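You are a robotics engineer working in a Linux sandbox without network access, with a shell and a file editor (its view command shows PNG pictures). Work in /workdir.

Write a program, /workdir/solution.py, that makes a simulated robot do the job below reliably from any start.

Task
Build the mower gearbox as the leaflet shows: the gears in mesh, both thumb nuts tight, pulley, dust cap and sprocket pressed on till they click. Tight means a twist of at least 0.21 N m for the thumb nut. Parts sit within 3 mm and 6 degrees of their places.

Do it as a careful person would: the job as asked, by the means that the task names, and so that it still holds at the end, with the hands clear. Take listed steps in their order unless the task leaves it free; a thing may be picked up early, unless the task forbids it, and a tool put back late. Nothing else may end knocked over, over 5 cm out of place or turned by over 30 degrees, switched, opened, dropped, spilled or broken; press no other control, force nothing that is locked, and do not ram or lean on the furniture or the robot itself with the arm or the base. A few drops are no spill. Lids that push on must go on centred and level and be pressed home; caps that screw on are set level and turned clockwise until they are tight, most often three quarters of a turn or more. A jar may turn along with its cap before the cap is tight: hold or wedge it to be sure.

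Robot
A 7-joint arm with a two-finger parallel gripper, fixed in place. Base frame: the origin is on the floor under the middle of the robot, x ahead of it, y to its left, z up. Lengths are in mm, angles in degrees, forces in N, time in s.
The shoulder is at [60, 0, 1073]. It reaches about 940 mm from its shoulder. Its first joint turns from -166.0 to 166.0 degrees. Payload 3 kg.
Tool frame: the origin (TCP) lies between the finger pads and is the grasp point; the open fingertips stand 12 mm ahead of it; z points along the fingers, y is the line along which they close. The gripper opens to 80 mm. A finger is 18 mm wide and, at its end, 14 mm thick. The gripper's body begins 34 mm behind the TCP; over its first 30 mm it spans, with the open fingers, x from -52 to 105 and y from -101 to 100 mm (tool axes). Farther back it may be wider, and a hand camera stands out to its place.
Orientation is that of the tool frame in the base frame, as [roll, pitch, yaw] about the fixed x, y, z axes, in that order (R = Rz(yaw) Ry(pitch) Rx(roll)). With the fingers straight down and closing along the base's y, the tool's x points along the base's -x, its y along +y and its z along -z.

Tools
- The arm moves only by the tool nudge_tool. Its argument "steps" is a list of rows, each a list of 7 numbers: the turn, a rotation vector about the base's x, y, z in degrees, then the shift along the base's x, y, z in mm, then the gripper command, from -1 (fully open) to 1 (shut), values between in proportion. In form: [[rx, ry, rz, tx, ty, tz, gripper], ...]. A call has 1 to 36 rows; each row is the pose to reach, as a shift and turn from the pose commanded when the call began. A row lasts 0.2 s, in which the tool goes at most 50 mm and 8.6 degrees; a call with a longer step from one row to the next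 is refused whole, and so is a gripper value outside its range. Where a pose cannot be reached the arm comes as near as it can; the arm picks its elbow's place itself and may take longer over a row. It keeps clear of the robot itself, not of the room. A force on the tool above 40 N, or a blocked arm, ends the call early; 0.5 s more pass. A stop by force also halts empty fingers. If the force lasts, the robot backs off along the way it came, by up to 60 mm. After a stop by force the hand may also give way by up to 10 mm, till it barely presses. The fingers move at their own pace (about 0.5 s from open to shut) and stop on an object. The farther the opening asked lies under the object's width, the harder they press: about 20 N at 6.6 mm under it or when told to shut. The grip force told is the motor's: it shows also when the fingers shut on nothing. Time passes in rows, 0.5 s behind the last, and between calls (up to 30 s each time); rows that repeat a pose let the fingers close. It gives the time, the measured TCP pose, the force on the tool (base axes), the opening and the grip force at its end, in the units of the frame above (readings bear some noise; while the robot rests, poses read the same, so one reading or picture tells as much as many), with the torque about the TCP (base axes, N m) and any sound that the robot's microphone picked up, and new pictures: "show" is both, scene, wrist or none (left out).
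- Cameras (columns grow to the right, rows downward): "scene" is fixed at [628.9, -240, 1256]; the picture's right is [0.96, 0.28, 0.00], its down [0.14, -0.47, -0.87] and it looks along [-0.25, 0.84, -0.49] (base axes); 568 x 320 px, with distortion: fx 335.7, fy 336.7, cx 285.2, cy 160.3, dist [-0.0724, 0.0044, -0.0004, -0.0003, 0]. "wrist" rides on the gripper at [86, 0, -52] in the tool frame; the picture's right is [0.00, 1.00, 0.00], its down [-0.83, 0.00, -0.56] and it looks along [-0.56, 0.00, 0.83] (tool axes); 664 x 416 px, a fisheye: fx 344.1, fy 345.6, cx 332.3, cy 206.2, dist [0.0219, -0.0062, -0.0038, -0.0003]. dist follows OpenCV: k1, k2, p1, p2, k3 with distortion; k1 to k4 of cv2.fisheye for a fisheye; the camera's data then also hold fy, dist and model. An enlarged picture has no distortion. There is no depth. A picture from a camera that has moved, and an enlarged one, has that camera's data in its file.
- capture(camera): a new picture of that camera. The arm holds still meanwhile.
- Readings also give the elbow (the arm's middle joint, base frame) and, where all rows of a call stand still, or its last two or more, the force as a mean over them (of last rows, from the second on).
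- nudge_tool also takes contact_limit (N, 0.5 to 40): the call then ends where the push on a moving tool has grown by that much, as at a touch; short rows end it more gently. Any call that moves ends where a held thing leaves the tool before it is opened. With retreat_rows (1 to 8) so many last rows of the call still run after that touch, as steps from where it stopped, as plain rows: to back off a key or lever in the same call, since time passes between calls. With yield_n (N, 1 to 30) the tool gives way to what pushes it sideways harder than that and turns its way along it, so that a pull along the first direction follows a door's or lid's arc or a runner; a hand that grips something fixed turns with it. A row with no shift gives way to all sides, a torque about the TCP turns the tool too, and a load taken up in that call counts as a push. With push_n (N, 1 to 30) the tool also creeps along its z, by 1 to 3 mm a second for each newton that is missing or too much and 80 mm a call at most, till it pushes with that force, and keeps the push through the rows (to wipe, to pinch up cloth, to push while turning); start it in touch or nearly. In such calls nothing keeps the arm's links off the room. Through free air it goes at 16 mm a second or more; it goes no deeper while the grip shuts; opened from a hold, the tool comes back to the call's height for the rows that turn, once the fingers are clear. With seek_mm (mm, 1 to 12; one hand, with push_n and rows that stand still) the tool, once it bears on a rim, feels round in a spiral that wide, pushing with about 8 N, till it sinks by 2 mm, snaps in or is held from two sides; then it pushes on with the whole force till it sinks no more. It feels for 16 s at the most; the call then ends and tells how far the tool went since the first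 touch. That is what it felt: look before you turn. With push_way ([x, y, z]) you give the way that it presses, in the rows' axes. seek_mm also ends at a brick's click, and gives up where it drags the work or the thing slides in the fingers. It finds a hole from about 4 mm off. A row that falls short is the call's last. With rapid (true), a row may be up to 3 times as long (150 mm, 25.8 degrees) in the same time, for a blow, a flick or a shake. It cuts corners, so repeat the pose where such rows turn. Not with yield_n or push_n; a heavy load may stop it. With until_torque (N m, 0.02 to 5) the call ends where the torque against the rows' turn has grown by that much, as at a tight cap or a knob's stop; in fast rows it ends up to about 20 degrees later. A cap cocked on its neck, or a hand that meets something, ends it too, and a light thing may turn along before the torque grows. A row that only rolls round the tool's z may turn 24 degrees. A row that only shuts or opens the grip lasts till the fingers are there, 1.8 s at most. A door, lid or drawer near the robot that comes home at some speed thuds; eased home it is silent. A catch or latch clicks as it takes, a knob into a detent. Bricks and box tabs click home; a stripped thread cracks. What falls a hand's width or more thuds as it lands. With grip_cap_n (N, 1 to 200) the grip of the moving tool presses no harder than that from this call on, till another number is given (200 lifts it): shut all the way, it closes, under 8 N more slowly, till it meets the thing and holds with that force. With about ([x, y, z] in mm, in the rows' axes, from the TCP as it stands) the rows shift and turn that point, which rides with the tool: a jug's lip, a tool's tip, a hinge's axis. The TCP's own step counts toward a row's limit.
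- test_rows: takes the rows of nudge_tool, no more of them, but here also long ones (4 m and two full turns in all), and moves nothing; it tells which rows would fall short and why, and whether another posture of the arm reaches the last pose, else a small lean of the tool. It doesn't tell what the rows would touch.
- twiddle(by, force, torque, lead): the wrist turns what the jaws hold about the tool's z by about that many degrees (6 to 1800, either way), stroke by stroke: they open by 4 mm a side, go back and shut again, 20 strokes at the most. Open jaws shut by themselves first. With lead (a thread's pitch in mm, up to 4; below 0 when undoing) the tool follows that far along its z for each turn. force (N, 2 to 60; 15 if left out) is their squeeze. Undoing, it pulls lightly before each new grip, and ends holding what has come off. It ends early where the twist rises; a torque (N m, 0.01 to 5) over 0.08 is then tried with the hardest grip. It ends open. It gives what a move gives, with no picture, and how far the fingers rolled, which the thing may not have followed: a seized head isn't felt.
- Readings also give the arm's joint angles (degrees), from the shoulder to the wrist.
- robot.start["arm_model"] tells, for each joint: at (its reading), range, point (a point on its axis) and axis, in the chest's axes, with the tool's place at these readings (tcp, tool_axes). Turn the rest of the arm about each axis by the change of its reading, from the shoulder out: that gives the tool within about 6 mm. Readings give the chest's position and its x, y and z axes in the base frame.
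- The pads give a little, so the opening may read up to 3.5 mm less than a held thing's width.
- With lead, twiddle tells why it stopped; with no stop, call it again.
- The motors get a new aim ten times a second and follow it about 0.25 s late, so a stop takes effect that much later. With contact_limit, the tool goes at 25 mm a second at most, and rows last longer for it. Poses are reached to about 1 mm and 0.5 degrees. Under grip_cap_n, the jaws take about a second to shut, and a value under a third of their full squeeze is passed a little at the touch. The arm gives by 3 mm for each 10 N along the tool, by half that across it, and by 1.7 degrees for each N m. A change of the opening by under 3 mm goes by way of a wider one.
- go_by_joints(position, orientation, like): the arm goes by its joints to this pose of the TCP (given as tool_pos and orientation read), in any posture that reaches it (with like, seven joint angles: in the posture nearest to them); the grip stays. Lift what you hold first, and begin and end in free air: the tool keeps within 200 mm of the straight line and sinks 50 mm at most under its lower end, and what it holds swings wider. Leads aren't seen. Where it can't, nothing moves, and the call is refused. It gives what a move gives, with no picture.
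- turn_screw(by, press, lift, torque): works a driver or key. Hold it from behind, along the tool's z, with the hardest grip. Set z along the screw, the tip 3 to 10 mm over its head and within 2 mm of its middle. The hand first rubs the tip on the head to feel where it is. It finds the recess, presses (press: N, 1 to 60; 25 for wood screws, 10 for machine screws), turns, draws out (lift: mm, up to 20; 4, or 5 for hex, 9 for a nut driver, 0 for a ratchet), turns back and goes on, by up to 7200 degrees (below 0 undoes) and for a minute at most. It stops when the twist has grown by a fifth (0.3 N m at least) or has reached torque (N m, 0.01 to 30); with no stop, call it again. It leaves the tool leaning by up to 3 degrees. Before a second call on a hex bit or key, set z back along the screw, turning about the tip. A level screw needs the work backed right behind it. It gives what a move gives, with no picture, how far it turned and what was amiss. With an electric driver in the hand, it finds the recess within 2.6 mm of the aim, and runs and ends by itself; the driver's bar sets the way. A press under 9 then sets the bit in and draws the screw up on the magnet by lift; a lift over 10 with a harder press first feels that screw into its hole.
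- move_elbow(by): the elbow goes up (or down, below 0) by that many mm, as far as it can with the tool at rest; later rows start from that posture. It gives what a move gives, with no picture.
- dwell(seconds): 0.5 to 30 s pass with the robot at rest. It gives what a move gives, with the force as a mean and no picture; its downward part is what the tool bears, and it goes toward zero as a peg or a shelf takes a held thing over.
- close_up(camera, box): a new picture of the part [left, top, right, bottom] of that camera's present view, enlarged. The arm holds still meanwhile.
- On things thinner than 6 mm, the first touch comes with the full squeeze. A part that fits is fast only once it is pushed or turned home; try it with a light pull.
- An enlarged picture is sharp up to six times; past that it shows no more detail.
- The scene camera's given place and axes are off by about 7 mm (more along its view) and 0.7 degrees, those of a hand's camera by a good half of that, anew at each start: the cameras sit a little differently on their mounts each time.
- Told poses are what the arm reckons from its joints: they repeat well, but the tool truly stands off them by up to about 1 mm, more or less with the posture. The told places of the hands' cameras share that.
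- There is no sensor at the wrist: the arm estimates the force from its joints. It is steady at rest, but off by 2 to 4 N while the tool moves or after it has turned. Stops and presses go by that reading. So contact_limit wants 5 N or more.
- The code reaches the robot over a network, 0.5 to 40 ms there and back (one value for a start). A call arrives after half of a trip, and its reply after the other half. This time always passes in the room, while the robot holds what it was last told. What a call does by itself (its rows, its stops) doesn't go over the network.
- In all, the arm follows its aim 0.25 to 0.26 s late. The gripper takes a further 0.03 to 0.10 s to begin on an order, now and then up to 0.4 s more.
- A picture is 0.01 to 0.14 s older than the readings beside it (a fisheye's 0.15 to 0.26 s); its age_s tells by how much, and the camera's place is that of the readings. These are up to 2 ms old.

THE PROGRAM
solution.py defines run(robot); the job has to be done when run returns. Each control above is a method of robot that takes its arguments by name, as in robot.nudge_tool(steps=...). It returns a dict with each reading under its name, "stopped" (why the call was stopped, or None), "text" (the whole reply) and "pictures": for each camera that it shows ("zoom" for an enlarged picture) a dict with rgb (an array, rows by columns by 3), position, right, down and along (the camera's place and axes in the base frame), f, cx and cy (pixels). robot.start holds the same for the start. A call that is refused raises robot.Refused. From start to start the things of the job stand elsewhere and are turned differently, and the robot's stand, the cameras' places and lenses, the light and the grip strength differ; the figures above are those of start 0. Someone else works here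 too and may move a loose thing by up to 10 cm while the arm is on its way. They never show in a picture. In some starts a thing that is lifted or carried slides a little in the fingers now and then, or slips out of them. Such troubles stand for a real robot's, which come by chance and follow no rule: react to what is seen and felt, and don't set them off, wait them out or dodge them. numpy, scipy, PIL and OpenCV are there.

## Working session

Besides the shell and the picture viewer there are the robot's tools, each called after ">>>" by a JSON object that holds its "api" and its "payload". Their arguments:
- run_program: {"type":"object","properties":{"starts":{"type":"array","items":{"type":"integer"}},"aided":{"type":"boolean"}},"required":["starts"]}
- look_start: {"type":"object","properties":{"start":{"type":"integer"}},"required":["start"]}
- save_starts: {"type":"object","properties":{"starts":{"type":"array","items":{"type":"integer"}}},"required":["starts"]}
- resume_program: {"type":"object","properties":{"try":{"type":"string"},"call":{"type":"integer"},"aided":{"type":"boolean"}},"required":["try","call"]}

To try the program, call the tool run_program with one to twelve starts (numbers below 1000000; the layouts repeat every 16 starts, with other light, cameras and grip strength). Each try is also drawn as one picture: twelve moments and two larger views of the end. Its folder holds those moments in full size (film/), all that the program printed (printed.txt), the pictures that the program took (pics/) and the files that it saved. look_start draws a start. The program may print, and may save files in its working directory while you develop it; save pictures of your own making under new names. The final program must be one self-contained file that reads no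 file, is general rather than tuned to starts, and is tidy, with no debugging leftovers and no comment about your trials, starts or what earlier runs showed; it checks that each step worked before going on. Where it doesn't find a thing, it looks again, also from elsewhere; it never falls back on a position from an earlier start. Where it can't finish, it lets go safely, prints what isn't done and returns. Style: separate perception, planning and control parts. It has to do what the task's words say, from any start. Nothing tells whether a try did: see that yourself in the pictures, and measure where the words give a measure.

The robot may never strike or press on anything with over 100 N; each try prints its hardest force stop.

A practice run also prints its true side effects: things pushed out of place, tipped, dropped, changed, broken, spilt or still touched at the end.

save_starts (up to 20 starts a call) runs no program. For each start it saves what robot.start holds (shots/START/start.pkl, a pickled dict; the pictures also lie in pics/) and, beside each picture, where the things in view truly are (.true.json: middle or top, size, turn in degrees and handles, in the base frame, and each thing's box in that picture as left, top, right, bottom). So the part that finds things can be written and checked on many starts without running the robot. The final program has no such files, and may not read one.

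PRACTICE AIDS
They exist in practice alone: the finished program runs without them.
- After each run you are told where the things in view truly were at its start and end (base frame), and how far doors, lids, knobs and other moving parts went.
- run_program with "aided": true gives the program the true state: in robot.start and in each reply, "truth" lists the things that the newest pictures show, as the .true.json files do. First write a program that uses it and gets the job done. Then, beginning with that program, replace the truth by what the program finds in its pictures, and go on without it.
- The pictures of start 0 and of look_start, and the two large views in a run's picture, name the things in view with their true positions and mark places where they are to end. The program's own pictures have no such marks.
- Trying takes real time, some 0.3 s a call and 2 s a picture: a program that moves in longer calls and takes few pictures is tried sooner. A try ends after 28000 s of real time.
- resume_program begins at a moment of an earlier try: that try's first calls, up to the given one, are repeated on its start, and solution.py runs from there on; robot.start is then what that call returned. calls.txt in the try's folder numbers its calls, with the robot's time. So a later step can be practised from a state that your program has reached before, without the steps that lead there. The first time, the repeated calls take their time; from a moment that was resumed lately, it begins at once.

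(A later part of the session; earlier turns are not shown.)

```bash
cd /workdir; cat src/d3_grasps.py src/e1_arm.py src/e2_mover.py
```

```text
@dataclass(eq=False)
class Grasp:
    """The tool's pose in a part's frame, the width held, the lean against the part's axis, and the hold's cost."""

    pose: np.ndarray
    width: float
    lean: float
    cost: float


@lru_cache
def grasps_of(kind):
    """The holds in which the pads bear on one band of the part and nothing else touches it."""
    pad_middle, pad_half = np.array([0, 0, 3.0]), np.array([7.8, 1, 8.0])
    body = hand_points(0)[(hand_points(0)[:, 2] < -32) & (hand_points(0)[:, 2] > -90) & (abs(hand_points(0)[:, 1]) < 6)]
    grasps = []
    for (width, low, high), lean in itertools.product(kind.grips, np.arange(-180, 180, 5) if kind.round else [0]):
        places = plan_grid((-12.5, 12) if lean % 180 else (0, 0), (low - 13, high + 13), 1.25)
        poses = pose_of(tool_rotation(0.0, lean * DEG), places[..., [0, 2, 1]])
        line = np.linspace(low + 0.5, high - 0.5, 40)[:, None] * UP
        borne = (abs(carry(inverse(poses), line) - pad_middle) < pad_half).all(-1)
        bearing = borne.mean(-1) * (high - low - 1)
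        centres = borne @ line / np.maximum(borne.sum(-1, keepdims=True), 1)
        off_pad = np.linalg.norm(carry(poses, pad_middle) - centres, axis=-1)
        costs = 8 / np.maximum(bearing, 1) + off_pad / 10 + abs(centres[..., 2] - kind.weight_z) / 40
        kept = costs == costs.min(1, keepdims=True)
        kept[::2, ::2] = True
        poses, costs = poses[kept & (bearing > 3.5)], costs[kept & (bearing > 3.5)]
        finger = plan_grid((-11, 10.5), (-34, FINGER_REACH + 0.5), 2.2, width / 2 + 1.2).reshape(-1, 3)[:, [0, 2, 1]]
        clear = (kind.distance(carry(poses, finger)).min(1) > 0.7) & (kind.distance(carry(poses, body)).min(1) > 3)
        grasps += [Grasp(shifted(pose, aside * EX), width, lean * DEG, cost + abs(aside) / 12)
                   for pose, cost in zip(poses[clear], costs[clear])
                   for aside in ([0] if kind.round else range(-30, 31, 15))]
    return grasps


@lru_cache
def end_grasps_of(kind):
    """The holds by a round part's two ends, in which it can be taken from beside a step or a tall thing."""
    if not kind.round or kind in SHAFTS:
        return []
    rotations = [np.array([np.cross(side * UP, EX), side * UP, EX]).T for side in (1, -1)]
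    return [Grasp(pose_of(rotation, kind.middle - back * EX), kind.height, np.pi / 2, 3 + back / 6)
            for rotation in rotations for back in (0, 3, 6, 9)]


@lru_cache
def releases_of(kind):
    """The tilts at which a part may be let go on a flat, each with the tilt at which it comes to rest and a cost."""
    tilts = np.arange(181)
    height = kind.depth(UP * np.cos(tilts * DEG)[:, None]) + (kind.weight_z - kind.middle[2]) * np.cos(tilts * DEG)
    rests = tilts
    for _ in tilts:
        options = np.clip(rests + np.array([[0], [-1], [1]]), 0, 180)
        rests = options[height[options].argmin(0), tilts]
    topples, wobbles = (rests[np.minimum(tilts + margin, 180)] > rests for margin in (6, 14))
    costs = 8 * (rests > 0) + rests / 20 + abs(tilts - rests) / 6 + 20 * wobbles
    return [(tilt * DEG, rests[tilt] * DEG, costs[tilt]) for tilt in tilts[::5]
            if abs(tilt - rests[tilt]) <= 15 and not topples[tilt] and not (kind in SHAFTS and rests[tilt] == 180)]


def spins_of(kind, step=10):
    """The turns about its axis after which a part looks the same to the fingers."""
    return pose_of(turn(np.outer(np.arange(0, 360, step if kind.round else 180) * DEG, UP)))


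def approach_of(pose, part=None):
    """The steepest way out from a grasp that keeps the part between the fingers, and them off a lying shaft's gears."""
    way = unit(UP - pose[..., 2:3, 1] * pose[..., :3, 1])
    if part and part.kind in SHAFTS:
        return unit(way + max(0.15 - way @ part.axis, 0) * part.axis)
    return way


@dataclass
class Stand:
    """A pose of the tool with its joint angles, its fingers' opening, and how cramped or awkward it is."""

    pose: np.ndarray
    angles: np.ndarray
    opening: float
    cost: float


def hand_height(poses, opening):
    """The height of the hand's lowest point in each of these poses."""
    points = hand_points(opening, True)
    corners = points[spatial.ConvexHull(points).vertices]
    return (poses[:, 2, :3] @ corners.T).min(1) + poses[:, 2, 3]


def best_in_groups(costs, groups):
    """The index of the cheapest member of each group, cheapest first."""
    order = np.argsort(costs)
    return order[np.sort(np.unique(groups[order], return_index=True)[1])]


def find_stands(kinematics, terrain, poses, costs, groups, opening):
    """Of each group of poses the best one that the arm can take, cheapest first, as (index, stand)."""
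    chosen = np.flatnonzero((poses[:, 2, 2] < -np.cos(70 * DEG)) & (abs(poses[:, 2, 1]) < np.sin(40 * DEG)))
    chosen = chosen[terrain.room(poses[chosen], hand_points(opening, True), 1) > 0]
    low = terrain.room(shifted(poses[chosen], -1.5 * UP), hand_points(opening, True), 2)
    total = costs[chosen] + np.choose(low, (1.5, 0.7, 0)) + 2 * abs(poses[chosen, 2, 1]) + 2 * (1 + poses[chosen, 2, 2])
    order = best_in_groups(total, groups[chosen])[:300]
    chosen, total = chosen[order], total[order]
    rooms = [terrain.room(shifted(poses[chosen], rise * approach_of(poses[chosen])), hand_points(opening))
             for rise in (0, 20)]
    total = total + np.choose(np.minimum(*rooms), (np.inf, 3, 1.2, 0.5, 0.2, 0))
    chosen, total = chosen[np.isfinite(total)], total[np.isfinite(total)]
    if not len(chosen):
        return []
    angles, awkward = postures(kinematics, terrain, poses[chosen])
    total += awkward
    return [(chosen[k], Stand(poses[chosen[k]], angles[k], opening, total[k]))
            for k in np.argsort(total) if np.isfinite(total[k])]


@dataclass
class Transfer:
    """How a part is taken and where it is put: on its seat or, with `resting`, down again to lie as that part."""

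    grasp: Grasp
    pick: Stand
    place: Stand
    resting: Part = None

    @property
    def cost(self):
        return self.pick.cost + self.place.cost


class TransferPlanner:
    """Plans how one loose part gets to its seat, by way of other holds where it lies badly."""

    def __init__(self, kinematics, scene, part, seat):
        self.kinematics, self.scene, self.part, self.seat = kinematics, scene, part, seat
        self.terrain = Terrain(scene, without=part)
        self.seatings = {}

    def plan(self):
        """The next transfer on the best way to the seat, first to a free spot where that makes it easier; or None."""
        transfer, hardship = self.onward(self.part)
        if hardship > 0:
            for carrying in self._staged(self.part, lambda rest: rest >= self.part.tilt - 20 * DEG, 50, 6):
                if self.onward(carrying.resting)[1] < max(hardship - 2.5, 0.01):
                    return carrying
        return transfer

    def onward(self, part):
        """The best transfer that seats the part or turns it up, or None; and how much harder than usual it is."""
        direct = self.direct(part)
        if direct and direct.cost < 7:
            return direct, 0
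        turning = self.turning(part)
        if turning:
            return turning, turning.place.cost - 5.5
        return direct, direct.cost - 7 if direct else np.inf

    def turning(self, part):
        """The best transfer that sets the part down again nearer to upright, and lets it go on from there; or None."""
        transfers = self._staged(part, lambda rest: rest < part.tilt - 20 * DEG, 0)
        return next((one for one in transfers if self.direct(one.resting) or self.turning(one.resting)), None)

    def clearing(self):
        """The best transfer that takes the part well away from where it lies; or None."""
        return next(iter(self._staged(self.part, lambda rest: True, 140)), None)

    def direct(self, part):
        """The best transfer straight to the seat, or None."""
        grasps = [grasp for grasp in grasps_of(part.kind) if abs(grasp.lean) <= 60 * DEG * (part.kind in SHAFTS)]
        costs = [(grasp.lean != 0) + abs(grasp.lean) / DEG / 15 + (0 if grasp.lean else self._seating_cost(grasp))
                 for grasp in grasps]
        for grasp, pick in self._picks(part, grasps, costs)[:20]:
            if self.seating(grasp):
                pick.cost -= 0 if grasp.lean else self._seating_cost(grasp)
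                return Transfer(grasp, pick, self.seating(grasp)[0])
        return None

    def seating(self, grasp):
        """The stands, best first, in which this grasp holds the part on its seat."""
        if grasp not in self.seatings:
            poses = self.seat @ spins_of(self.part.kind, 5) @ grasp.pose
            found = find_stands(self.kinematics, self.terrain, poses, np.zeros(len(poses)), np.arange(len(poses)),
                                grasp.width + 8)
            self.seatings[grasp] = [stand for _, stand in found]
        return self.seatings[grasp]

    def reach_down(self, height, width):
        """The best stand with the fingers straight down, this far apart, at a height over the seat; or None."""
        stands = self.seating(Grasp(pose_of(tool_rotation(0.0), height * UP), width, 0.0, 0.0))
        return stands[0] if stands else None

    def _seating_cost(self, grasp):
        return min((stand.cost for stand in self.seating(grasp)), default=99)

    def _picks(self, part, grasps, costs):
        """The ways to take the part in these grasps, best first, as (grasp, stand)."""
        kind, found = part.kind, []
        frames = [kind.posed(part.middle, way * part.axis) for way in (1, -1)[:1 + kind.ends_alike]]
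        frames = (np.array(frames if kind.round else [part.pose])[:, None] @ spins_of(kind)).reshape(-1, 4, 4)
        floor = carry(part.pose, kind.skin)[:, 2].min()
        for width, (play, dearer) in itertools.product({grasp.width for grasp in grasps}, ((14, 0), (6, 1.2))):
            some = [k for k, grasp in enumerate(grasps) if grasp.width == width]
            poses = (frames @ np.array([grasps[k].pose for k in some])[:, None]).reshape(-1, 4, 4)
            priors = np.repeat([costs[k] + grasps[k].cost + dearer for k in some], len(frames))
            leans = np.array([round(grasps[k].lean / DEG) for k in some])
            groups = np.add.outer(leans * len(frames), np.arange(len(frames))).ravel()
            heights = hand_height(poses, width + play) - floor
            able = np.flatnonzero((heights > Terrain.GAP) & (poses[:, 2, 2] < 0))
            able = able[np.unique([best_in_groups(priors[able] - gain * np.minimum(heights[able], most), groups[able])
                                   for gain, most in ((0, 0), (1, 2.4), (0.5, 7), (0.5, 16), (0.5, 40))])]
            stands = find_stands(self.kinematics, self.terrain, poses[able], priors[able], groups[able], width + play)
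            found += [(grasps[some[able[index] // len(frames)]], stand) for index, stand in stands]
        for (_, stand), failed in itertools.product(found, self.scene.failed_picks):
            stand.cost += 3 * (np.abs(stand.pose - failed)[:3] < (0.3, 0.3, 0.3, 12)).all()
        return sorted(found, key=lambda pair: pair[1].cost)

    def _staged(self, part, wanted, least, headings=2):
        """Transfers, best first, to free spots at `least` this far off, where the part rests at a `wanted` tilt.

        Each hold is offered with up to so many `headings` of the part as it comes to lie.
        """
        kind, options = part.kind, {}
        grasps = grasps_of(kind) + end_grasps_of(kind)
        poses = np.array([grasp.pose for grasp in grasps])
        for (tilt, rest, cost), side in itertools.product(releases_of(kind), (1, -1)):
            if wanted(rest):
                axis = turn(side * tilt * EY) @ UP
                lying = pose_of(turn(side * tilt * EY), UP * kind.depth(axis) - axis * kind.height / 2)
                heights, steepness = hand_height(lying @ poses, 60), -(lying @ poses)[:, 2, 2]
                costs = cost + 2 * ramp(-heights, -6, -2) + 2 * (1 - steepness)
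                for k in np.flatnonzero((heights > 2) & (steepness > 0.4)):
                    if costs[k] < options.get(grasps[k], [np.inf])[0]:
                        options[grasps[k]] = costs[k], lying, side * rest
        transfers, tried = [], []
        for grasp, pick in self._picks(part, list(options), [option[0] for option in options.values()]):
            if (grasp.lean, grasp.width) not in tried and len(tried) < 5:
                tried.append((grasp.lean, grasp.width))
                transfers += self._set_downs(part, grasp, pick, *options[grasp][1:], least)[:headings]
        return sorted(transfers, key=lambda transfer: transfer.cost)[:3 * headings]

    def _set_downs(self, part, grasp, pick, lying, rest, least):
        """Transfers, one for each heading and best first, that let the part go as `lying` at `least` this far away.

        The poorer the hold, the more a long way counts against it.
        """
        kind, weakness = part.kind, max(1.5 * (grasp.cost - 2), 0.1)
        spots, costs = free_spots(self.terrain, self.kinematics, part, rest)
        ways = np.linalg.norm((spots - part.middle)[:, :2], axis=1)
        costs = np.where(ways >= least, costs + weakness * ways / 40, np.inf)
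        best = np.argsort(costs)[:min(14, np.isfinite(costs).sum())]
        spins = spins_of(kind, 15)
        frames = (pose_of(position=spots[best])[:, None] @ spins).reshape(-1, 4, 4)
        found = find_stands(self.kinematics, self.terrain, frames @ lying @ grasp.pose,
                            np.repeat(costs[best], len(spins)), np.arange(len(frames)), grasp.width + 14)
        for _, stand in found:
            stand.cost += weakness * abs(stand.angles - pick.angles).max()
        axis = turn(rest * EY) @ UP
        resting = kind.posed(UP * kind.depth(axis), axis)
        transfers = [Transfer(grasp, pick, stand, Part(kind, frames[index] @ resting)) for index, stand in found]
        sectors = np.array([index % len(spins) // 4 for index, _ in found])
        return [transfers[k] for k in best_in_groups(np.array([transfer.cost for transfer in transfers]), sectors)]


def free_spots(terrain, kinematics, part, tilt):
    """Places on the board or the table where a part can rest at this tilt, and how cramped, far or risky each is."""
    grid = np.vstack([plan_grid((-480, 480), (-170, 80), 30).reshape(-1, 3), carry(terrain.to_bench, part.middle)])
    grid[:, 2] = 0
    on_board = BOARD.distance(grid) < 1
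    grid[:, 2] = np.where(on_board, 0, TABLE_Z)
    spots = carry(inverse(terrain.to_bench), grid)

    def unevenness(reach):
        disc = np.vstack([circle(r, 8) for r in np.linspace(1, reach, 8)])
        return terrain.headroom(spots[:, None] + np.c_[disc, np.zeros(len(disc))], 1)

    flat = (abs(unevenness(part.kind.size + 12)) < 1).all(1) & (grid[:, 1] > TABLE_EDGE_Y + 80)
    costs = (6 * np.clip(-unevenness(110), 0, 30).mean(1) / 30 + 2 * (abs(unevenness(60)) > 1).mean(1)
             + abs(np.linalg.norm((spots - kinematics.shoulder)[:, :2], axis=1) - 530) / 150)
    if tilt:
        costs += 3 * ramp(-grid[:, 1], 100, 170) + ~on_board
    return spots[flat], costs[flat]


# =============================================================================
# Control
# =============================================================================

class Arm:
    """The robot's calls, in terms of poses of the tool."""

    ROWS = 36
    ROW_TURN = 8 * DEG
    GIVE = 0.35     # mm for each newton of push

    def __init__(self, robot):
        self.robot, self.reading = robot, robot.start
        self.aim, self.opening, self.clicked = self.pose, FULL_OPENING, False

    @property
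    def pose(self):
        rotation = Rotation.from_euler("xyz", self.reading["orientation"], degrees=True)
        return pose_of(rotation.as_matrix(), self.reading["tool_pos"])

    @property
    def angles(self):
        return np.radians(self.reading["joint angles"])

    @property
    def width(self):
        return self.reading["grip_width"]

    def move(self, *poses, opening=None, stride=30.0, rest=0, **options):
        """Goes through the poses in straight lines, then stands for `rest` rows; False where it was stopped."""
        self.opening = self.opening if opening is None else min(opening, FULL_OPENING)
        path = []
        for start, end in zip((self.aim, *poses), poses):
            vector, shift = turn_vector(end[:3, :3] @ start[:3, :3].T), end[:3, 3] - start[:3, 3]
            count = int(np.ceil(max(np.linalg.norm(shift) / stride, np.linalg.norm(vector) / self.ROW_TURN, 1)))
            path += [pose_of(turn(k / count * vector) @ start[:3, :3], start[:3, 3] + k / count * shift)
                     for k in range(1, count + 1)]
        path += [path[-1] if path else self.aim] * rest
        return all(self._rows(path[k:k + self.ROWS], options) for k in range(0, len(path), self.ROWS))

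    def _rows(self, path, options):
        """One call through these poses; True where the tool got to the last."""
        rows = [[*np.degrees(turn_vector(pose[:3, :3] @ self.aim[:3, :3].T)), *(pose[:3, 3] - self.aim[:3, 3]),
                 1 - 2 * self.opening / FULL_OPENING] for pose in path]
        self.reading = self.robot.nudge_tool(steps=np.round(rows, 4).tolist(), **options)
        self.clicked |= any(word in str(self.reading.get("heard")) for word in ("snap", "click"))
        miss = self.pose - path[-1]
        whole = (not self.reading["stopped"] and np.abs(miss[:3, :3]).max() < 0.06
                 and np.linalg.norm(miss[:2 if "push_n" in options else 3, 3]) < 8)
        self.aim = path[-1] if whole else self.pose
        if whole and "push_n" in options:
            self.aim = shifted(self.aim, UP * ((self.pose - self.aim)[2, 3] - self.GIVE * options["push_n"]))
        return whole

    def press(self, force, *poses, rest=0, **options):
        """Creeps down till it pushes with this force, and keeps the push through the poses and `rest` rows."""
        return self.move(*poses, rest=min(rest, self.ROWS), push_n=force, push_way=[0, 0, -1], **options)

    def twiddle(self, degrees, squeeze, torque):
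        """Screws on what is between the jaws; True where the twist rose to this torque."""
        self.reading = self.robot.twiddle(by=degrees, force=squeeze, torque=torque, lead=THREAD_PITCH)
        self.aim, self.opening = self.pose, self.width
        return "rose to the torque" in str(self.reading["stopped"])

    def swing_to(self, pose, angles):
        """Goes by the joints to a pose in free air; False where it does not get there."""
        orientation = Rotation.from_matrix(pose[:3, :3]).as_euler("xyz", degrees=True)
        try:
            self.reading = self.robot.go_by_joints(position=pose[:3, 3].tolist(), orientation=orientation.tolist(),
                                                   like=np.degrees(angles).tolist())
        except self.robot.Refused:
            return False
        arrived = not self.reading["stopped"] and np.linalg.norm((self.pose - pose)[:3, 3]) < 8
        self.aim = pose if arrived else self.pose
        return arrived

    def settle(self):
        """Lets the arm come to rest in free air, and takes its pose as the aim if the two have drifted apart."""
        self.reading = self.robot.dwell(seconds=0.5)
        miss = self.pose - self.aim
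        if np.linalg.norm(miss[:3, 3]) > 1.5 or np.abs(miss[:3, :3]).max() > 0.012:
            self.aim = self.pose

    def picture(self, camera, box):
        """An enlarged picture of a part of a camera's view."""
        return self.robot.close_up(camera=camera, box=[int(round(edge)) for edge in box])["pictures"]["zoom"]


class Trouble(Exception):
    """A step did not work."""


class Deadlock(Trouble):
    """A step cannot work, however often it is tried."""


class Mover:
    """Takes the hand safely from place to place, and takes pictures with it."""

    def __init__(self, robot):
        self.arm = Arm(robot)
        self.kinematics = Kinematics(robot.start)
        picture = robot.start["pictures"]["wrist"]
        self.focal, self.centre = picture["f"], np.array([picture["cx"], picture["cy"]])
        self.size = np.array(picture["rgb"].shape[1::-1])
        self.mount = np.eye(4)
        self.held = None        # the part in the fingers, with its pose in the tool frame

    @property
    def hand(self):
        return hand_points(round(self.arm.width))

    @property
    def body(self):
        """Points on the hand and on the part that it holds."""
        return np.vstack([self.hand, carry(self.held.pose, self.held.kind.skin)]) if self.held else self.hand

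    @property
    def has_lost_hold(self):
        return bool(self.held) and self.arm.width < 6

    def travel(self, terrain, goal, angles):
        """Goes to a pose over the things on the table, low and slowly with a part; False where there is no way."""
        arm = self.arm
        if not self.held and self._is_hop(terrain, goal, angles):
            return arm.move(goal)
        if self.held:
            path = plan_carry(self.kinematics, terrain, arm.aim, arm.angles, goal, angles, self.body)
            if path and arm.move(*path, stride=18) and np.abs(angles - arm.angles).max() < 35 * DEG:
                return True
        for lowest in (60, 200) if self.held else (120, 60, 250):
            route = plan_route(self.kinematics, terrain, arm.aim, arm.angles, goal, angles, self.body, lowest)
            if route is None or self.has_lost_hold:
                continue
            rise, arrival, arrival_angles = route
            if (np.allclose(rise, arm.aim, atol=0.01) or arm.move(rise)) and arm.swing_to(arrival, arrival_angles):
                return np.allclose(arrival, goal, atol=0.01) or arm.move(goal)
        return False

    def _is_hop(self, terrain, goal, angles):
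        """Whether the goal is near enough, and the way free enough, to go in a straight line."""
        start = self.arm.aim
        if np.abs(angles - self.arm.angles).max() > 25 * DEG or not np.allclose(start[:3, :3], goal[:3, :3], atol=0.05):
            return False
        line = shifted(start, np.linspace(0, 1, 12)[:, None] * (goal[:3, 3] - start[:3, 3]))
        return bool((terrain.headroom(carry(line, self.body), 3) > 10).all())

    def snap(self, target, radius):
        """A view from where the hand stands, enlarged to show `radius` round the target."""
        self.arm.settle()
        ray = carry(inverse(self.arm.pose @ CAMERA_POSE), target)
        middle = self.focal * angle_between(ray, UP) * unit(ray[:2]) + self.centre
        half = int(np.clip(self.focal * np.arctan(radius / np.linalg.norm(ray)), 40, self.size[1] / 2))
        middle = np.clip(np.round(middle), half, self.size - half)
        picture = self.arm.picture("wrist", [*(middle - half), *(middle + half)])
        view = View.of(picture, [solid.moved(self.arm.pose) for solid in finger_solids(self.arm.width)])
        view.camera = view.camera @ self.mount
        return view

    def look(self, terrain, target, heading, slant, distance, radius, unlike=None):
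        """A view of the target from about the wanted side, or None where the arm cannot get one."""
        for pose, angles in plan_looks(self.kinematics, terrain, target, heading, slant, distance, self.body, unlike):
            if self.travel(terrain, pose, angles):
                return self.snap(target, radius)
        return None
```

```bash
cd /workdir; cat src/e3_scout.py src/e4_handler.py; 
```

```text
class Scout:
    """Looks round and keeps the scene up to date."""

    def __init__(self, mover):
        self.mover = mover
        self.scene, self.palette, self.belt_side = None, None, -1.0

    def look(self, terrain, place, heading, slant, distance, radius, unlike=None):
        """As `Mover.look`, with the heading in the bench frame and the angles in degrees; a list of up to one view."""
        heading = heading * DEG + heading_of(self.scene.bench[:3, 0])
        view = self.mover.look(terrain, place, heading, slant * DEG, distance, radius, unlike)
        return [] if view is None else [view]

    def explore(self):
        """Finds the bench, calibrates the hand camera on the gearbox's base and finds the parts."""
        views = self._find_base()
        views += self._sweep()
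        bores = carry(self.scene.bench, [(x, 0, BASE_TOP) for x in BORE_XS])
        self._calibrate([view for view in views if view.shows(bores).all()], views, 5)
        scene = self.scene
        scene.bench = shifted(scene.bench, CHAMFER * UP)
        self.palette = Palette(views, scene.bench)
        self.belt_side = belt_end(views, scene.bench, self.palette)
        scene.leaflet = find_leaflet(views, scene.bench, self.palette)
        self._take_stock(views, 8)

    def _find_base(self):
        """Finds the gearbox's base from afar, then from nearer by; gives the views of it."""
        arm = self.mover.arm
        wide = [View.of(arm.picture(camera, [0, 0, *picture["rgb"].shape[1::-1]]))
                for camera, picture in arm.robot.start["pictures"].items()]
        for _ in range(3):
            self.scene = Scene(find_bench(wide, (700, 760, 820)))
            self.scene.leaflet = self.scene.place(0, 150, TABLE_Z)
            views = []
            for sides, spread in (([(-90, 12, 340), (-50, 35, 330), (-130, 35, 330)], 60),
                                  ([(-170, 26, 205), (-90, 26, 205), (-10, 26, 205)], 8)):
                terrain, middle = Terrain(self.scene), carry(self.scene.bench, BASE_TOP * UP)
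                views += [view for side in sides for view in self.look(terrain, middle, *side, 150)]
                if len(views) < 2 or self._calibrate(views, views, spread) < 0.45:
                    break
            else:
                return views
            wide += views
        raise Trouble("the gearbox's base was not found")

    def _calibrate(self, base_views, views, spread):
        """Corrects the camera's mount and the bench frame where the base is clearly seen; tells how clearly."""
        change, bench, support = calibrate(base_views, self.scene.bench, spread)
        if support >= 0.45:
            self.mover.mount, self.scene.bench = self.mover.mount @ change, bench
            for view in views:
                view.camera = view.camera @ change
        return support

    def _sweep(self, heading=-90, slant=12):
        """Overlapping views of the whole work area."""
        terrain, xs = Terrain(self.scene), (-360, -180, 0, 180, 360)
        places = [(x, y, 0) for y, way in ((-190, 1), (-40, -1), (110, 1)) for x in xs[::way]]
        return [view for place in carry(self.scene.bench, places)
                for view in self.look(terrain, place, heading, slant, 340, 175)]

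    def search(self, kind, near=None):
        """Looks for what is missing, round a place and then all over, till no part of this kind is missing."""
        if near is not None and kind in self.scene.missing():
            terrain = Terrain(self.scene)
            self._take_stock([view for side in (-160, -90, -20)
                              for view in self.look(terrain, near, side, 18, 320, 170)], 3, near)
        for heading, slant in ((-140, 20), (-40, 20), (-90, 5)):
            if kind in self.scene.missing():
                self._take_stock(self._sweep(heading, slant), 10)

    def _take_stock(self, views, close_looks, near=None):
        """Adds the missing parts that the views show, with a close look at doubtful ones and at unexplained colours."""
        scene, looked = self.scene, []
        for _ in range(3):
            spots = [(colour, place) for colour, place in colour_spots(views, scene, self.palette)
                     if near is None or np.linalg.norm((place - near)[:2]) < 170]
            found = find_loose_parts(views, scene, self.palette, spots)
            scene.loose += found
            looked += [part.middle for part in found]
            for part in found:
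                if part.support < 0.66:
                    self.locate(part)
            if not found:
                break
        for colour, place in spots:
            kinds = [kind for kind in STOCK if kind.colour == colour and kind in scene.missing()]
            fresh = all(np.linalg.norm((place - other)[:2]) > 18 for other in looked)
            if kinds and close_looks and fresh and all(part.distance(place) > 8 for part in scene.loose):
                close_looks -= 1
                looked.append(place)
                near_views = self.near_views(place, max(kind.size for kind in kinds) + 35)
                scene.loose += filter(None, [near_views and recognise(near_views, scene, self.palette, kinds, place)])

    def near_views(self, place, radius, sides=(-135, -45), slant=26):
        """Views of a place from up to two sides, from near by where the arm gets there."""
        terrain, views = Terrain(self.scene), []
        for side in sides:
            unlike = views[0].eye if views else None
            views += (self.look(terrain, place, side, slant, 130 + radius, radius, unlike)
                      or self.look(terrain, place, side, slant + 15, 280 + radius, radius, unlike))
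        return views

    def _identify(self, part, views):
        """The missing part that the views show where this one was thought to lie; or None."""
        scene, kind = self.scene, part.kind
        seen = fit_part(views, kind, part.pose, 2.5, blockers=scene.screens(part.middle))
        rivals = [seen] if seen.plausible and self.palette.likeness(views, seen) > 0.2 else []
        if not rivals or seen.support < 0.72:
            kinds = [other for other in STOCK if other.colour == kind.colour and other in scene.missing()]
            rivals += filter(None, [recognise(views, scene, self.palette, kinds, part.middle)])
        return max(rivals, key=lambda rival: rival.evidence, default=None)

    def locate(self, part):
        """Looks closely at a loose part, in doubt from more sides, and notes what lies there.

        Gives the views if it is such a part.
        """
        scene, kind, views = self.scene, part.kind, []
        for sides, slant in (((-135, -45), 26), ((-90, -180), 38)):
            views += self.near_views(part.middle, kind.size + 35, sides, slant)
            scene.loose.remove(part)
            seen = self._identify(part, views) if views else None
            scene.loose.append(part)
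            if seen and seen.support > 0.47:
                break
        if not seen:
            scene.loose.remove(part)
            return []
        part.kind, part.pose, part.support, part.length = seen.kind, seen.pose, seen.support, seen.length
        part.pose = scene.grounded(part)
        return views if part.kind is kind else []


class Handler:
    """Takes parts, carries them and lets them go."""

    TOUCH = 9.0
    PAD_GIVE = 1.0
    LIFT = 28.0

    def __init__(self, mover, scene):
        self.mover, self.arm, self.scene = mover, mover.arm, scene
        self.origin = None          # the stand in which the held part was taken, and the part as it lay
        self.lost = None            # the kind of a part that got away, and where

    def go(self, pose, angles):
        """Travels to a pose, in the posture nearest to these joint angles."""
        angles, reached = self.mover.kinematics.solve(pose[None], angles)
        arrived = reached[0] and self.mover.travel(Terrain(self.scene), pose, angles[0])
        self.check_hold()
        if not arrived:
            raise Trouble("the arm found no way")

    def check_hold(self):
        """Raises Trouble where the held part is gone, and notes where to look for it."""
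        if self.mover.has_lost_hold:
            place = carry(self.arm.pose, self.mover.held.middle)
            self.lost = self.mover.held.kind, np.r_[place[:2], self.scene.floor_under(place)]
            self.mover.held = None
            raise Trouble("the part slipped out of the fingers")

    def rise(self, height, off=None):
        """Takes the hand up, with what it holds or `off` a part that stays."""
        self.arm.move(shifted(self.arm.aim, height * approach_of(self.arm.aim, off)), stride=15)

    def take(self, part, transfer, views):
        """Grips a loose part, after a last look at it from over the grasp, and lifts it."""
        arm, pick, kind = self.arm, transfer.pick, part.kind
        height = max(carry(part.pose, kind.skin)[:, 2].max() - pick.pose[2, 3], 0) + 35
        self.go(shifted(pick.pose, height * approach_of(pick.pose, part)), pick.angles)
        arm.move(opening=pick.opening, rest=2)
        goal = shifted(pick.pose, self._last_look(part, views))
        if not arm.move(goal, stride=10, contact_limit=self.TOUCH):
            if np.linalg.norm((arm.pose - goal)[:3, 3]) > 3:
                self.rise(height, part)
                raise Trouble("the fingers met something")
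            self.rise(1)
        arm.move(opening=0, rest=1)
        if abs(arm.width + self.PAD_GIVE - transfer.grasp.width) > 3.5:
            self.let_go(pick.opening, height, part)
            raise Trouble("the fingers did not close on the part")
        self.scene.loose.remove(part)
        miss = carry(inverse(arm.pose), goal[:3, 3]) * (1, 0, 1)
        self.mover.held, self.origin = Part(kind, shifted(inverse(transfer.grasp.pose), miss)), (pick, part)
        self.rise(self.LIFT)
        self.check_hold()

    def _last_look(self, part, views):
        """How far the part lies from where it was seen before."""
        view, screens = self.mover.snap(part.middle, part.kind.size + 12), self.scene.screens(part.middle, part)
        seen = fit_part([view], part.kind, part.pose, 1.5, (1, 1, 1, 0.01, 0.01, 0.05), screens)
        if seen.support < 0.55 * part.support or np.linalg.norm(seen.middle - part.middle) > 4:
            raise Trouble("the part is no longer where it was")
        return fit_part([*views, view], part.kind, part.pose, 1.5, blockers=screens).middle - part.middle

    def let_go(self, opening, height, part=None):
        """Opens the fingers and takes them up off the part."""
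        self.arm.move(opening=opening, rest=1)
        self.mover.held = None
        self.rise(height, part)

    def set_down(self, place, resting):
        """Lowers the held part onto a free spot till it touches, and lets it go."""
        arm = self.arm
        self.go(shifted(place.pose, 30 * UP), place.angles)
        if arm.move(shifted(place.pose, 8 * UP), stride=5, contact_limit=self.TOUCH):
            arm.move(shifted(place.pose, -10 * UP), stride=2, contact_limit=6)
        self.check_hold()
        self.rise(0.8)
        self.scene.loose.append(resting)
        if resting.tilt > 5 * DEG:
            arm.move(opening=arm.width + 5, rest=10)
        self.let_go(place.opening, resting.kind.height + 25, resting)

    def put_back(self):
        """Puts the held part back where it was taken."""
        pick, part = self.origin
        held = self.mover.held
        axis = part.axis * np.sign(part.axis @ pick.pose[:3, :3] @ held.axis)
        pose = stood_on(pick.pose, held, part.middle - axis * held.kind.height / 2, axis)
        free = Terrain(self.scene).room(shifted(pose, 2 * UP)[None], hand_points(pick.opening), 1)[0]
        self.set_down(replace(pick, pose=pose) if free else pick, part)
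```

```bash
cd /workdir; cat src/e5_fitter.py src/f_builder.py; 
```

```text
class Fitter:
    """Puts the part in the hand on its seat, and makes it fast there."""

    HOME = 4.0          # a part that is this near its seat drops the rest of the way
    TIGHT = 0.36        # N m
    NUT_HOME = 1.2      # a nut that is seen this near its seat bears on the bridge
    NUT_GRIP = 18.0     # the height over a nut's foot at which it is turned

    def __init__(self, handler, scout):
        self.handler, self.scout = handler, scout
        self.mover, self.arm, self.scene = handler.mover, handler.arm, handler.scene

    def place(self, seat, stand):
        """Puts the held part on its mate and lets it go; gives the part as it should stand then."""
        for spiral in (3, 4, 6):
            goal = self._line_up(seat, stand)
            self.arm.clicked = False
            if self._insert(seat, goal, spiral):
                break
            self.handler.rise(max(seat.travel + 12 - self._gap(goal), 4))
            self.handler.check_hold()
        else:
            raise Trouble("the part does not go on")
        part = replace(self.mover.held, pose=self.arm.pose @ self.mover.held.pose)
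        if seat.kind is NUT:
            self.arm.twiddle(360, 15, self.TIGHT)
        self.handler.let_go(max(stand.opening, self.arm.opening), 45)
        return part

    def _line_up(self, seat, stand):
        """Holds the part over its mate and looks at both; gives the tool's pose with the part on its seat."""
        arm, scene, kind = self.arm, self.scene, seat.kind
        self.handler.go(shifted(stand.pose, UP * (seat.travel + 12 + 0.8 * min(kind.radius, 25))), stand.angles)
        foot = carry(arm.pose, self.mover.held.pose[:3, 3])
        view = self.mover.snap(foot, min(kind.height + 35, 80) if kind.round else 200)
        self.handler.check_hold()
        held = find_held(view, self.mover.held, arm.pose)
        if held.support < 0.28:
            raise Trouble("the part's place in the fingers is not clear")
        self.mover.held = held
        if angle_between(arm.pose[:3, :3] @ held.axis, UP) > (4 if kind is NUT else 25) * DEG:
            raise Trouble("the part has turned in the fingers")
        blockers = [*replace(held, pose=arm.pose @ held.pose).solids, *scene.blockers()]
        offset = find_mate(view, *seat.mate(scene), blockers) if kind.round else np.zeros(3)
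        goal = seating_pose(scene, seat, arm.pose, held)
        if not Terrain(scene).room(shifted(goal, self.HOME * UP)[None], hand_points(round(arm.width) + 6), 1)[0]:
            raise Trouble("the hand has no room at the seat with this hold")
        return shifted(goal, offset)

    def _gap(self, goal):
        """How far the tool stands over a goal."""
        return (self.arm.pose - goal)[2, 3]

    def _insert(self, seat, goal, spiral):
        """Pushes the part onto its mate, feeling for the way where it bears on a rim; True where it went on."""
        arm, travel = self.arm, seat.travel
        arm.move(shifted(goal, UP * (travel + 12)), shifted(goal, UP * (travel + 3)), stride=5, rest=1,
                 contact_limit=self.handler.TOUCH)
        if self._gap(goal) > travel + 8:
            return False
        arm.press(8, rest=int(travel / 1.5) + 6)
        if seat.kind is NUT:
            return not arm.press(8, rest=10, seek_mm=spiral) and self._gap(goal) < travel + 1.5
        enough = travel - 3 if seat.kind in PRESS_ONS else self.HOME
        for _ in range(3):
            self.handler.check_hold()
            gap = self._gap(goal)
            if gap < enough:
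                break
            if seat.kind in SHAFTS and gap < travel - 1.5:
                self._wiggle(carry(arm.pose, self.mover.held.pose[:3, 3]))
            elif gap < travel - 3:
                arm.press(10, rest=int(gap / 1.5) + 6)
            if self._gap(goal) > enough:
                arm.press(10, rest=15, seek_mm=spiral)
            if self._gap(goal) > gap - 1.5:
                break
        if self._gap(goal) >= enough:
            return False
        for force in (14, 20) if seat.kind in PRESS_ONS else ():
            if not arm.clicked:
                arm.press(force, rest=12)
        return True

    def _wiggle(self, foot):
        """Turns a shaft to and fro under a light push, so that its teeth find the gaps of the next gear."""
        angles = np.r_[np.arange(1, 9), np.arange(7, -9, -1), np.arange(-7, 1)] * 1.2 * DEG
        self.arm.press(6, *(turned(self.arm.aim, angle * UP, foot) for angle in angles))

    def secure(self, seat, part):
        """Sees that a part that was let go on its mate is home and fast, and notes it as fitted."""
        part = self._inspect(seat, part)
        if seat.kind is NUT:
            part = self._tighten(seat, part)
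        elif seat.kind in PRESS_ONS and not self.arm.clicked:
            part = self._press_home(seat, part)
        if seat.gap_of(self.scene, part) > SEATED:
            self.scene.loose.append(part)
            raise Trouble("the part is not home")
        pose = seat.pose(self.scene)
        spin = heading_of(part.pose[:3, 0]) - heading_of(pose[:3, 0]) if part.kind.gears else 0
        self.scene.fitted.append(replace(part, pose=pose @ pose_of(turn(spin * UP))))

    def look_on_mate(self, seat):
        """Notes a missing part that stands on the seat's mate as a loose one."""
        part = Part(seat.kind, seat.pose(self.scene))
        views = self.scout.near_views(part.middle, seat.kind.size + 25)
        seen = self._seen_on_mate(seat, part, views) if views else None
        if seen:
            self.scene.loose += best_of([seen], self.scene.missing(), self.scene.loose)

    def _seen_on_mate(self, seat, part, views):
        """The part as the views show it on its mate; or None."""
        seen = find_on_mate(views, part, seat.pose(self.scene), seat.travel, self.scene.blockers())
        return seen if seen.plausible else None

    def _inspect(self, seat, part):
        """The part as it stands square on its mate, from where the hand is and, in doubt, from two more sides."""
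        radius, usual = seat.kind.size + 25, seat.travel + 2 if seat.kind is NUT else SEATED
        views = [self.mover.snap(part.middle, radius)]
        seen = self._seen_on_mate(seat, part, views)
        if not seen or seat.gap_of(self.scene, seen) > usual:
            seen = self._seen_on_mate(seat, part, views + self.scout.near_views(part.middle, radius))
        if not seen:
            self.handler.lost = seat.kind, part.middle
            raise Trouble("the part did not stay on its seat")
        if np.isinf(seat.gap_of(self.scene, seen)):
            self.scene.loose.append(seen)
            raise Trouble("the part stands askew")
        return seen

    def _stand_over(self, seat, part, height, width):
        """Takes the hand over a seat with the fingers down and this far apart; gives its pose at a height there."""
        planner = TransferPlanner(self.mover.kinematics, self.scene, part, seat.pose(self.scene))
        stand = planner.reach_down(height, width)
        if stand is None:
            raise Trouble("the hand has no room at the seat")
        self.handler.go(shifted(stand.pose, 55 * UP), stand.angles)
        self.arm.move(opening=width, rest=2)
        return stand.pose

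    def _tighten(self, seat, nut):
        """Screws a nut down till it is seen home, and once more from there with the hardest grip.

        The last round ends at a twist well over the one required: that asked for, or that at which the pads slip.
        """
        for _ in range(7):
            gap = max(seat.gap_of(self.scene, nut), 0)
            pose = self._stand_over(seat, nut, self.NUT_GRIP, 2 * NUT.radius + 12)
            self.arm.move(shifted(pose, UP * gap), stride=10, contact_limit=self.handler.TOUCH)
            for _ in range(1 + int(gap / 2.5)):
                if self.arm.twiddle(720 if gap < self.NUT_HOME else 1080, 60, self.TIGHT):
                    break
            self.handler.rise(45)
            nut = self._inspect(seat, nut)
            if max(gap, seat.gap_of(self.scene, nut)) < self.NUT_HOME:
                return nut
        self.scene.loose.append(nut)
        raise Trouble("the nut does not come tight")

    def _press_home(self, seat, part):
        """Presses a part down its shaft with the shut fingertips till it clicks."""
        arm, gap = self.arm, max(seat.gap_of(self.scene, part), 0)
        pose = self._stand_over(seat, part, part.kind.height + FINGER_REACH + 2, 0)
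        arm.move(shifted(pose, UP * (gap + 4)), stride=10, contact_limit=self.handler.TOUCH)
        for force in (12, 22, 30):
            if not arm.clicked:
                arm.press(force, rest=15)
        self.handler.rise(55)
        arm.move(opening=FULL_OPENING, rest=2)
        return self._inspect(seat, part)


class Builder:
    """Works through the leaflet, and tries each step again till it has worked."""

    TRIES = 20

    def __init__(self, robot):
        self.mover = Mover(robot)
        self.scout = Scout(self.mover)
        self.scene = self.handler = self.fitter = None
        self.to_do = leaflet_order(-1)

    def prepare(self):
        """Surveys the work place, and lists the seats for the way round that the base stands."""
        self.scout.explore()
        self.scene, self.to_do = self.scout.scene, leaflet_order(self.scout.belt_side)
        self.handler = Handler(self.mover, self.scene)
        self.fitter = Fitter(self.handler, self.scout)

    def fill_next_seat(self):
        """Fits a part on the first seat of the list; raises Trouble where that cannot be done."""
        seat, reason = self.to_do[0], "it kept needing another hold"
        for _ in range(self.TRIES):
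            try:
                if self.mover.held:
                    self.handler.put_back()
                if self._advance(seat):
                    self.to_do.pop(0)
                    return
            except Deadlock as trouble:
                reason = trouble
                break
            except (Trouble, self.mover.arm.robot.Refused) as trouble:
                reason = trouble
                print(f"The {seat.kind.name} needs another go: {trouble}.")
        raise Trouble(f"the {seat} could not be fitted: {reason}")

    def _advance(self, seat):
        """Brings a part one transfer nearer to the seat; True once it is fitted."""
        self._account_for(seat)
        part, aside = self._choose(seat)
        place, kind = part.middle, part.kind
        views = self.scout.locate(part)
        if not views:
            self.scout.search(kind, place)
            return False
        if not aside and seat.gap_of(self.scene, part) < (np.inf if kind in (NUT, *PRESS_ONS) else SEATED):
            self.scene.loose.remove(part)
            self.mover.arm.clicked = False
            self.fitter.secure(seat, part)
            return True
        planner = self._planner(part, seat)
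        transfer = planner.clearing() if aside else planner.plan()
        if transfer is None:
            raise Trouble("there is no way to take the part")
        self.scene.failed_picks.append(transfer.pick.pose)
        self.handler.take(part, transfer, views)
        if transfer.resting:
            self.handler.set_down(transfer.place, transfer.resting)
        else:
            self.fitter.secure(seat, self.fitter.place(seat, transfer.place))
        self.scene.failed_picks.pop()
        return not transfer.resting

    def _account_for(self, seat):
        """Looks for a missing part on the seat's mate, where one got away, and all over if none is at hand."""
        if seat.kind in self.scene.missing():
            self.fitter.look_on_mate(seat)
        if self.handler.lost:
            lost, self.handler.lost = self.handler.lost, None
            self.scout.search(*lost)
        if all(part.kind is not seat.kind for part in self.scene.loose):
            self.scout.search(seat.kind)

    def _planner(self, part, seat, scene=None):
        return TransferPlanner(self.mover.kinematics, scene or self.scene, part, seat.pose(self.scene))

    def _choose(self, seat):
        """The part to take next, and whether it is only in the way of the one that is wanted."""
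        parts = [part for part in self.scene.loose if part.kind is seat.kind]
        if not parts:
            raise Deadlock("no such part was found")
        for part in parts:
            if part.distance(seat.pose(self.scene)[:3, 3]) < 40:
                return part, False
        planners = {part: self._planner(part, seat) for part in parts}
        direct = {part: planners[part].direct(part) for part in parts}
        for part in sorted(parts, key=lambda part: direct[part].cost if direct[part] else 50 + part.tilt):
            if direct[part] or planners[part].plan():
                return part, False
        hindrance = self._hindrance(parts, seat)
        return (hindrance, True) if hindrance else (parts[0], False)

    def _hindrance(self, parts, seat):
        """A loose part that keeps the hand from one of these parts or from the seat, and can be moved; or None."""
        foot = seat.pose(self.scene)[:3, 3]
        for part in parts:
            nearness = {other: min(other.distance(foot), other.distance(part.middle))
                        for other in self.scene.loose if other is not part}
            near = [other for other in sorted(nearness, key=nearness.get) if nearness[other] < 130]
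            cleared = replace(self.scene, loose=[other for other in self.scene.loose if other not in near])
            if near and self._planner(part, seat, cleared).plan():
                return next((other for other in near if self._planner(other, seat).clearing()), None)
        return None

    def withdraw(self):
        """Lets go of anything still held, and takes the hand clear."""
        arm = self.mover.arm
        if self.mover.held:
            try:
                self.handler.put_back()
            except Trouble:
                arm.move(shifted(arm.aim, -300 * UP), stride=5, contact_limit=8)
                self.handler.let_go(arm.width + 10, 40)
        arm.move(shifted(arm.aim, 100 * UP))


def run(robot):
    builder = Builder(robot)
    try:
        builder.prepare()
        while builder.to_do:
            builder.fill_next_seat()
        print("The gearbox is built.")
    except (Trouble, robot.Refused) as trouble:
        print(f"Stopped: {trouble}. Not done: {'; '.join(map(str, builder.to_do))}.")
    finally:
        builder.withdraw()
```

```bash
cd /workdir; cp -r src snap/src_026; cp solution.py snap/solution_026.py
```

```text
(no output)
```

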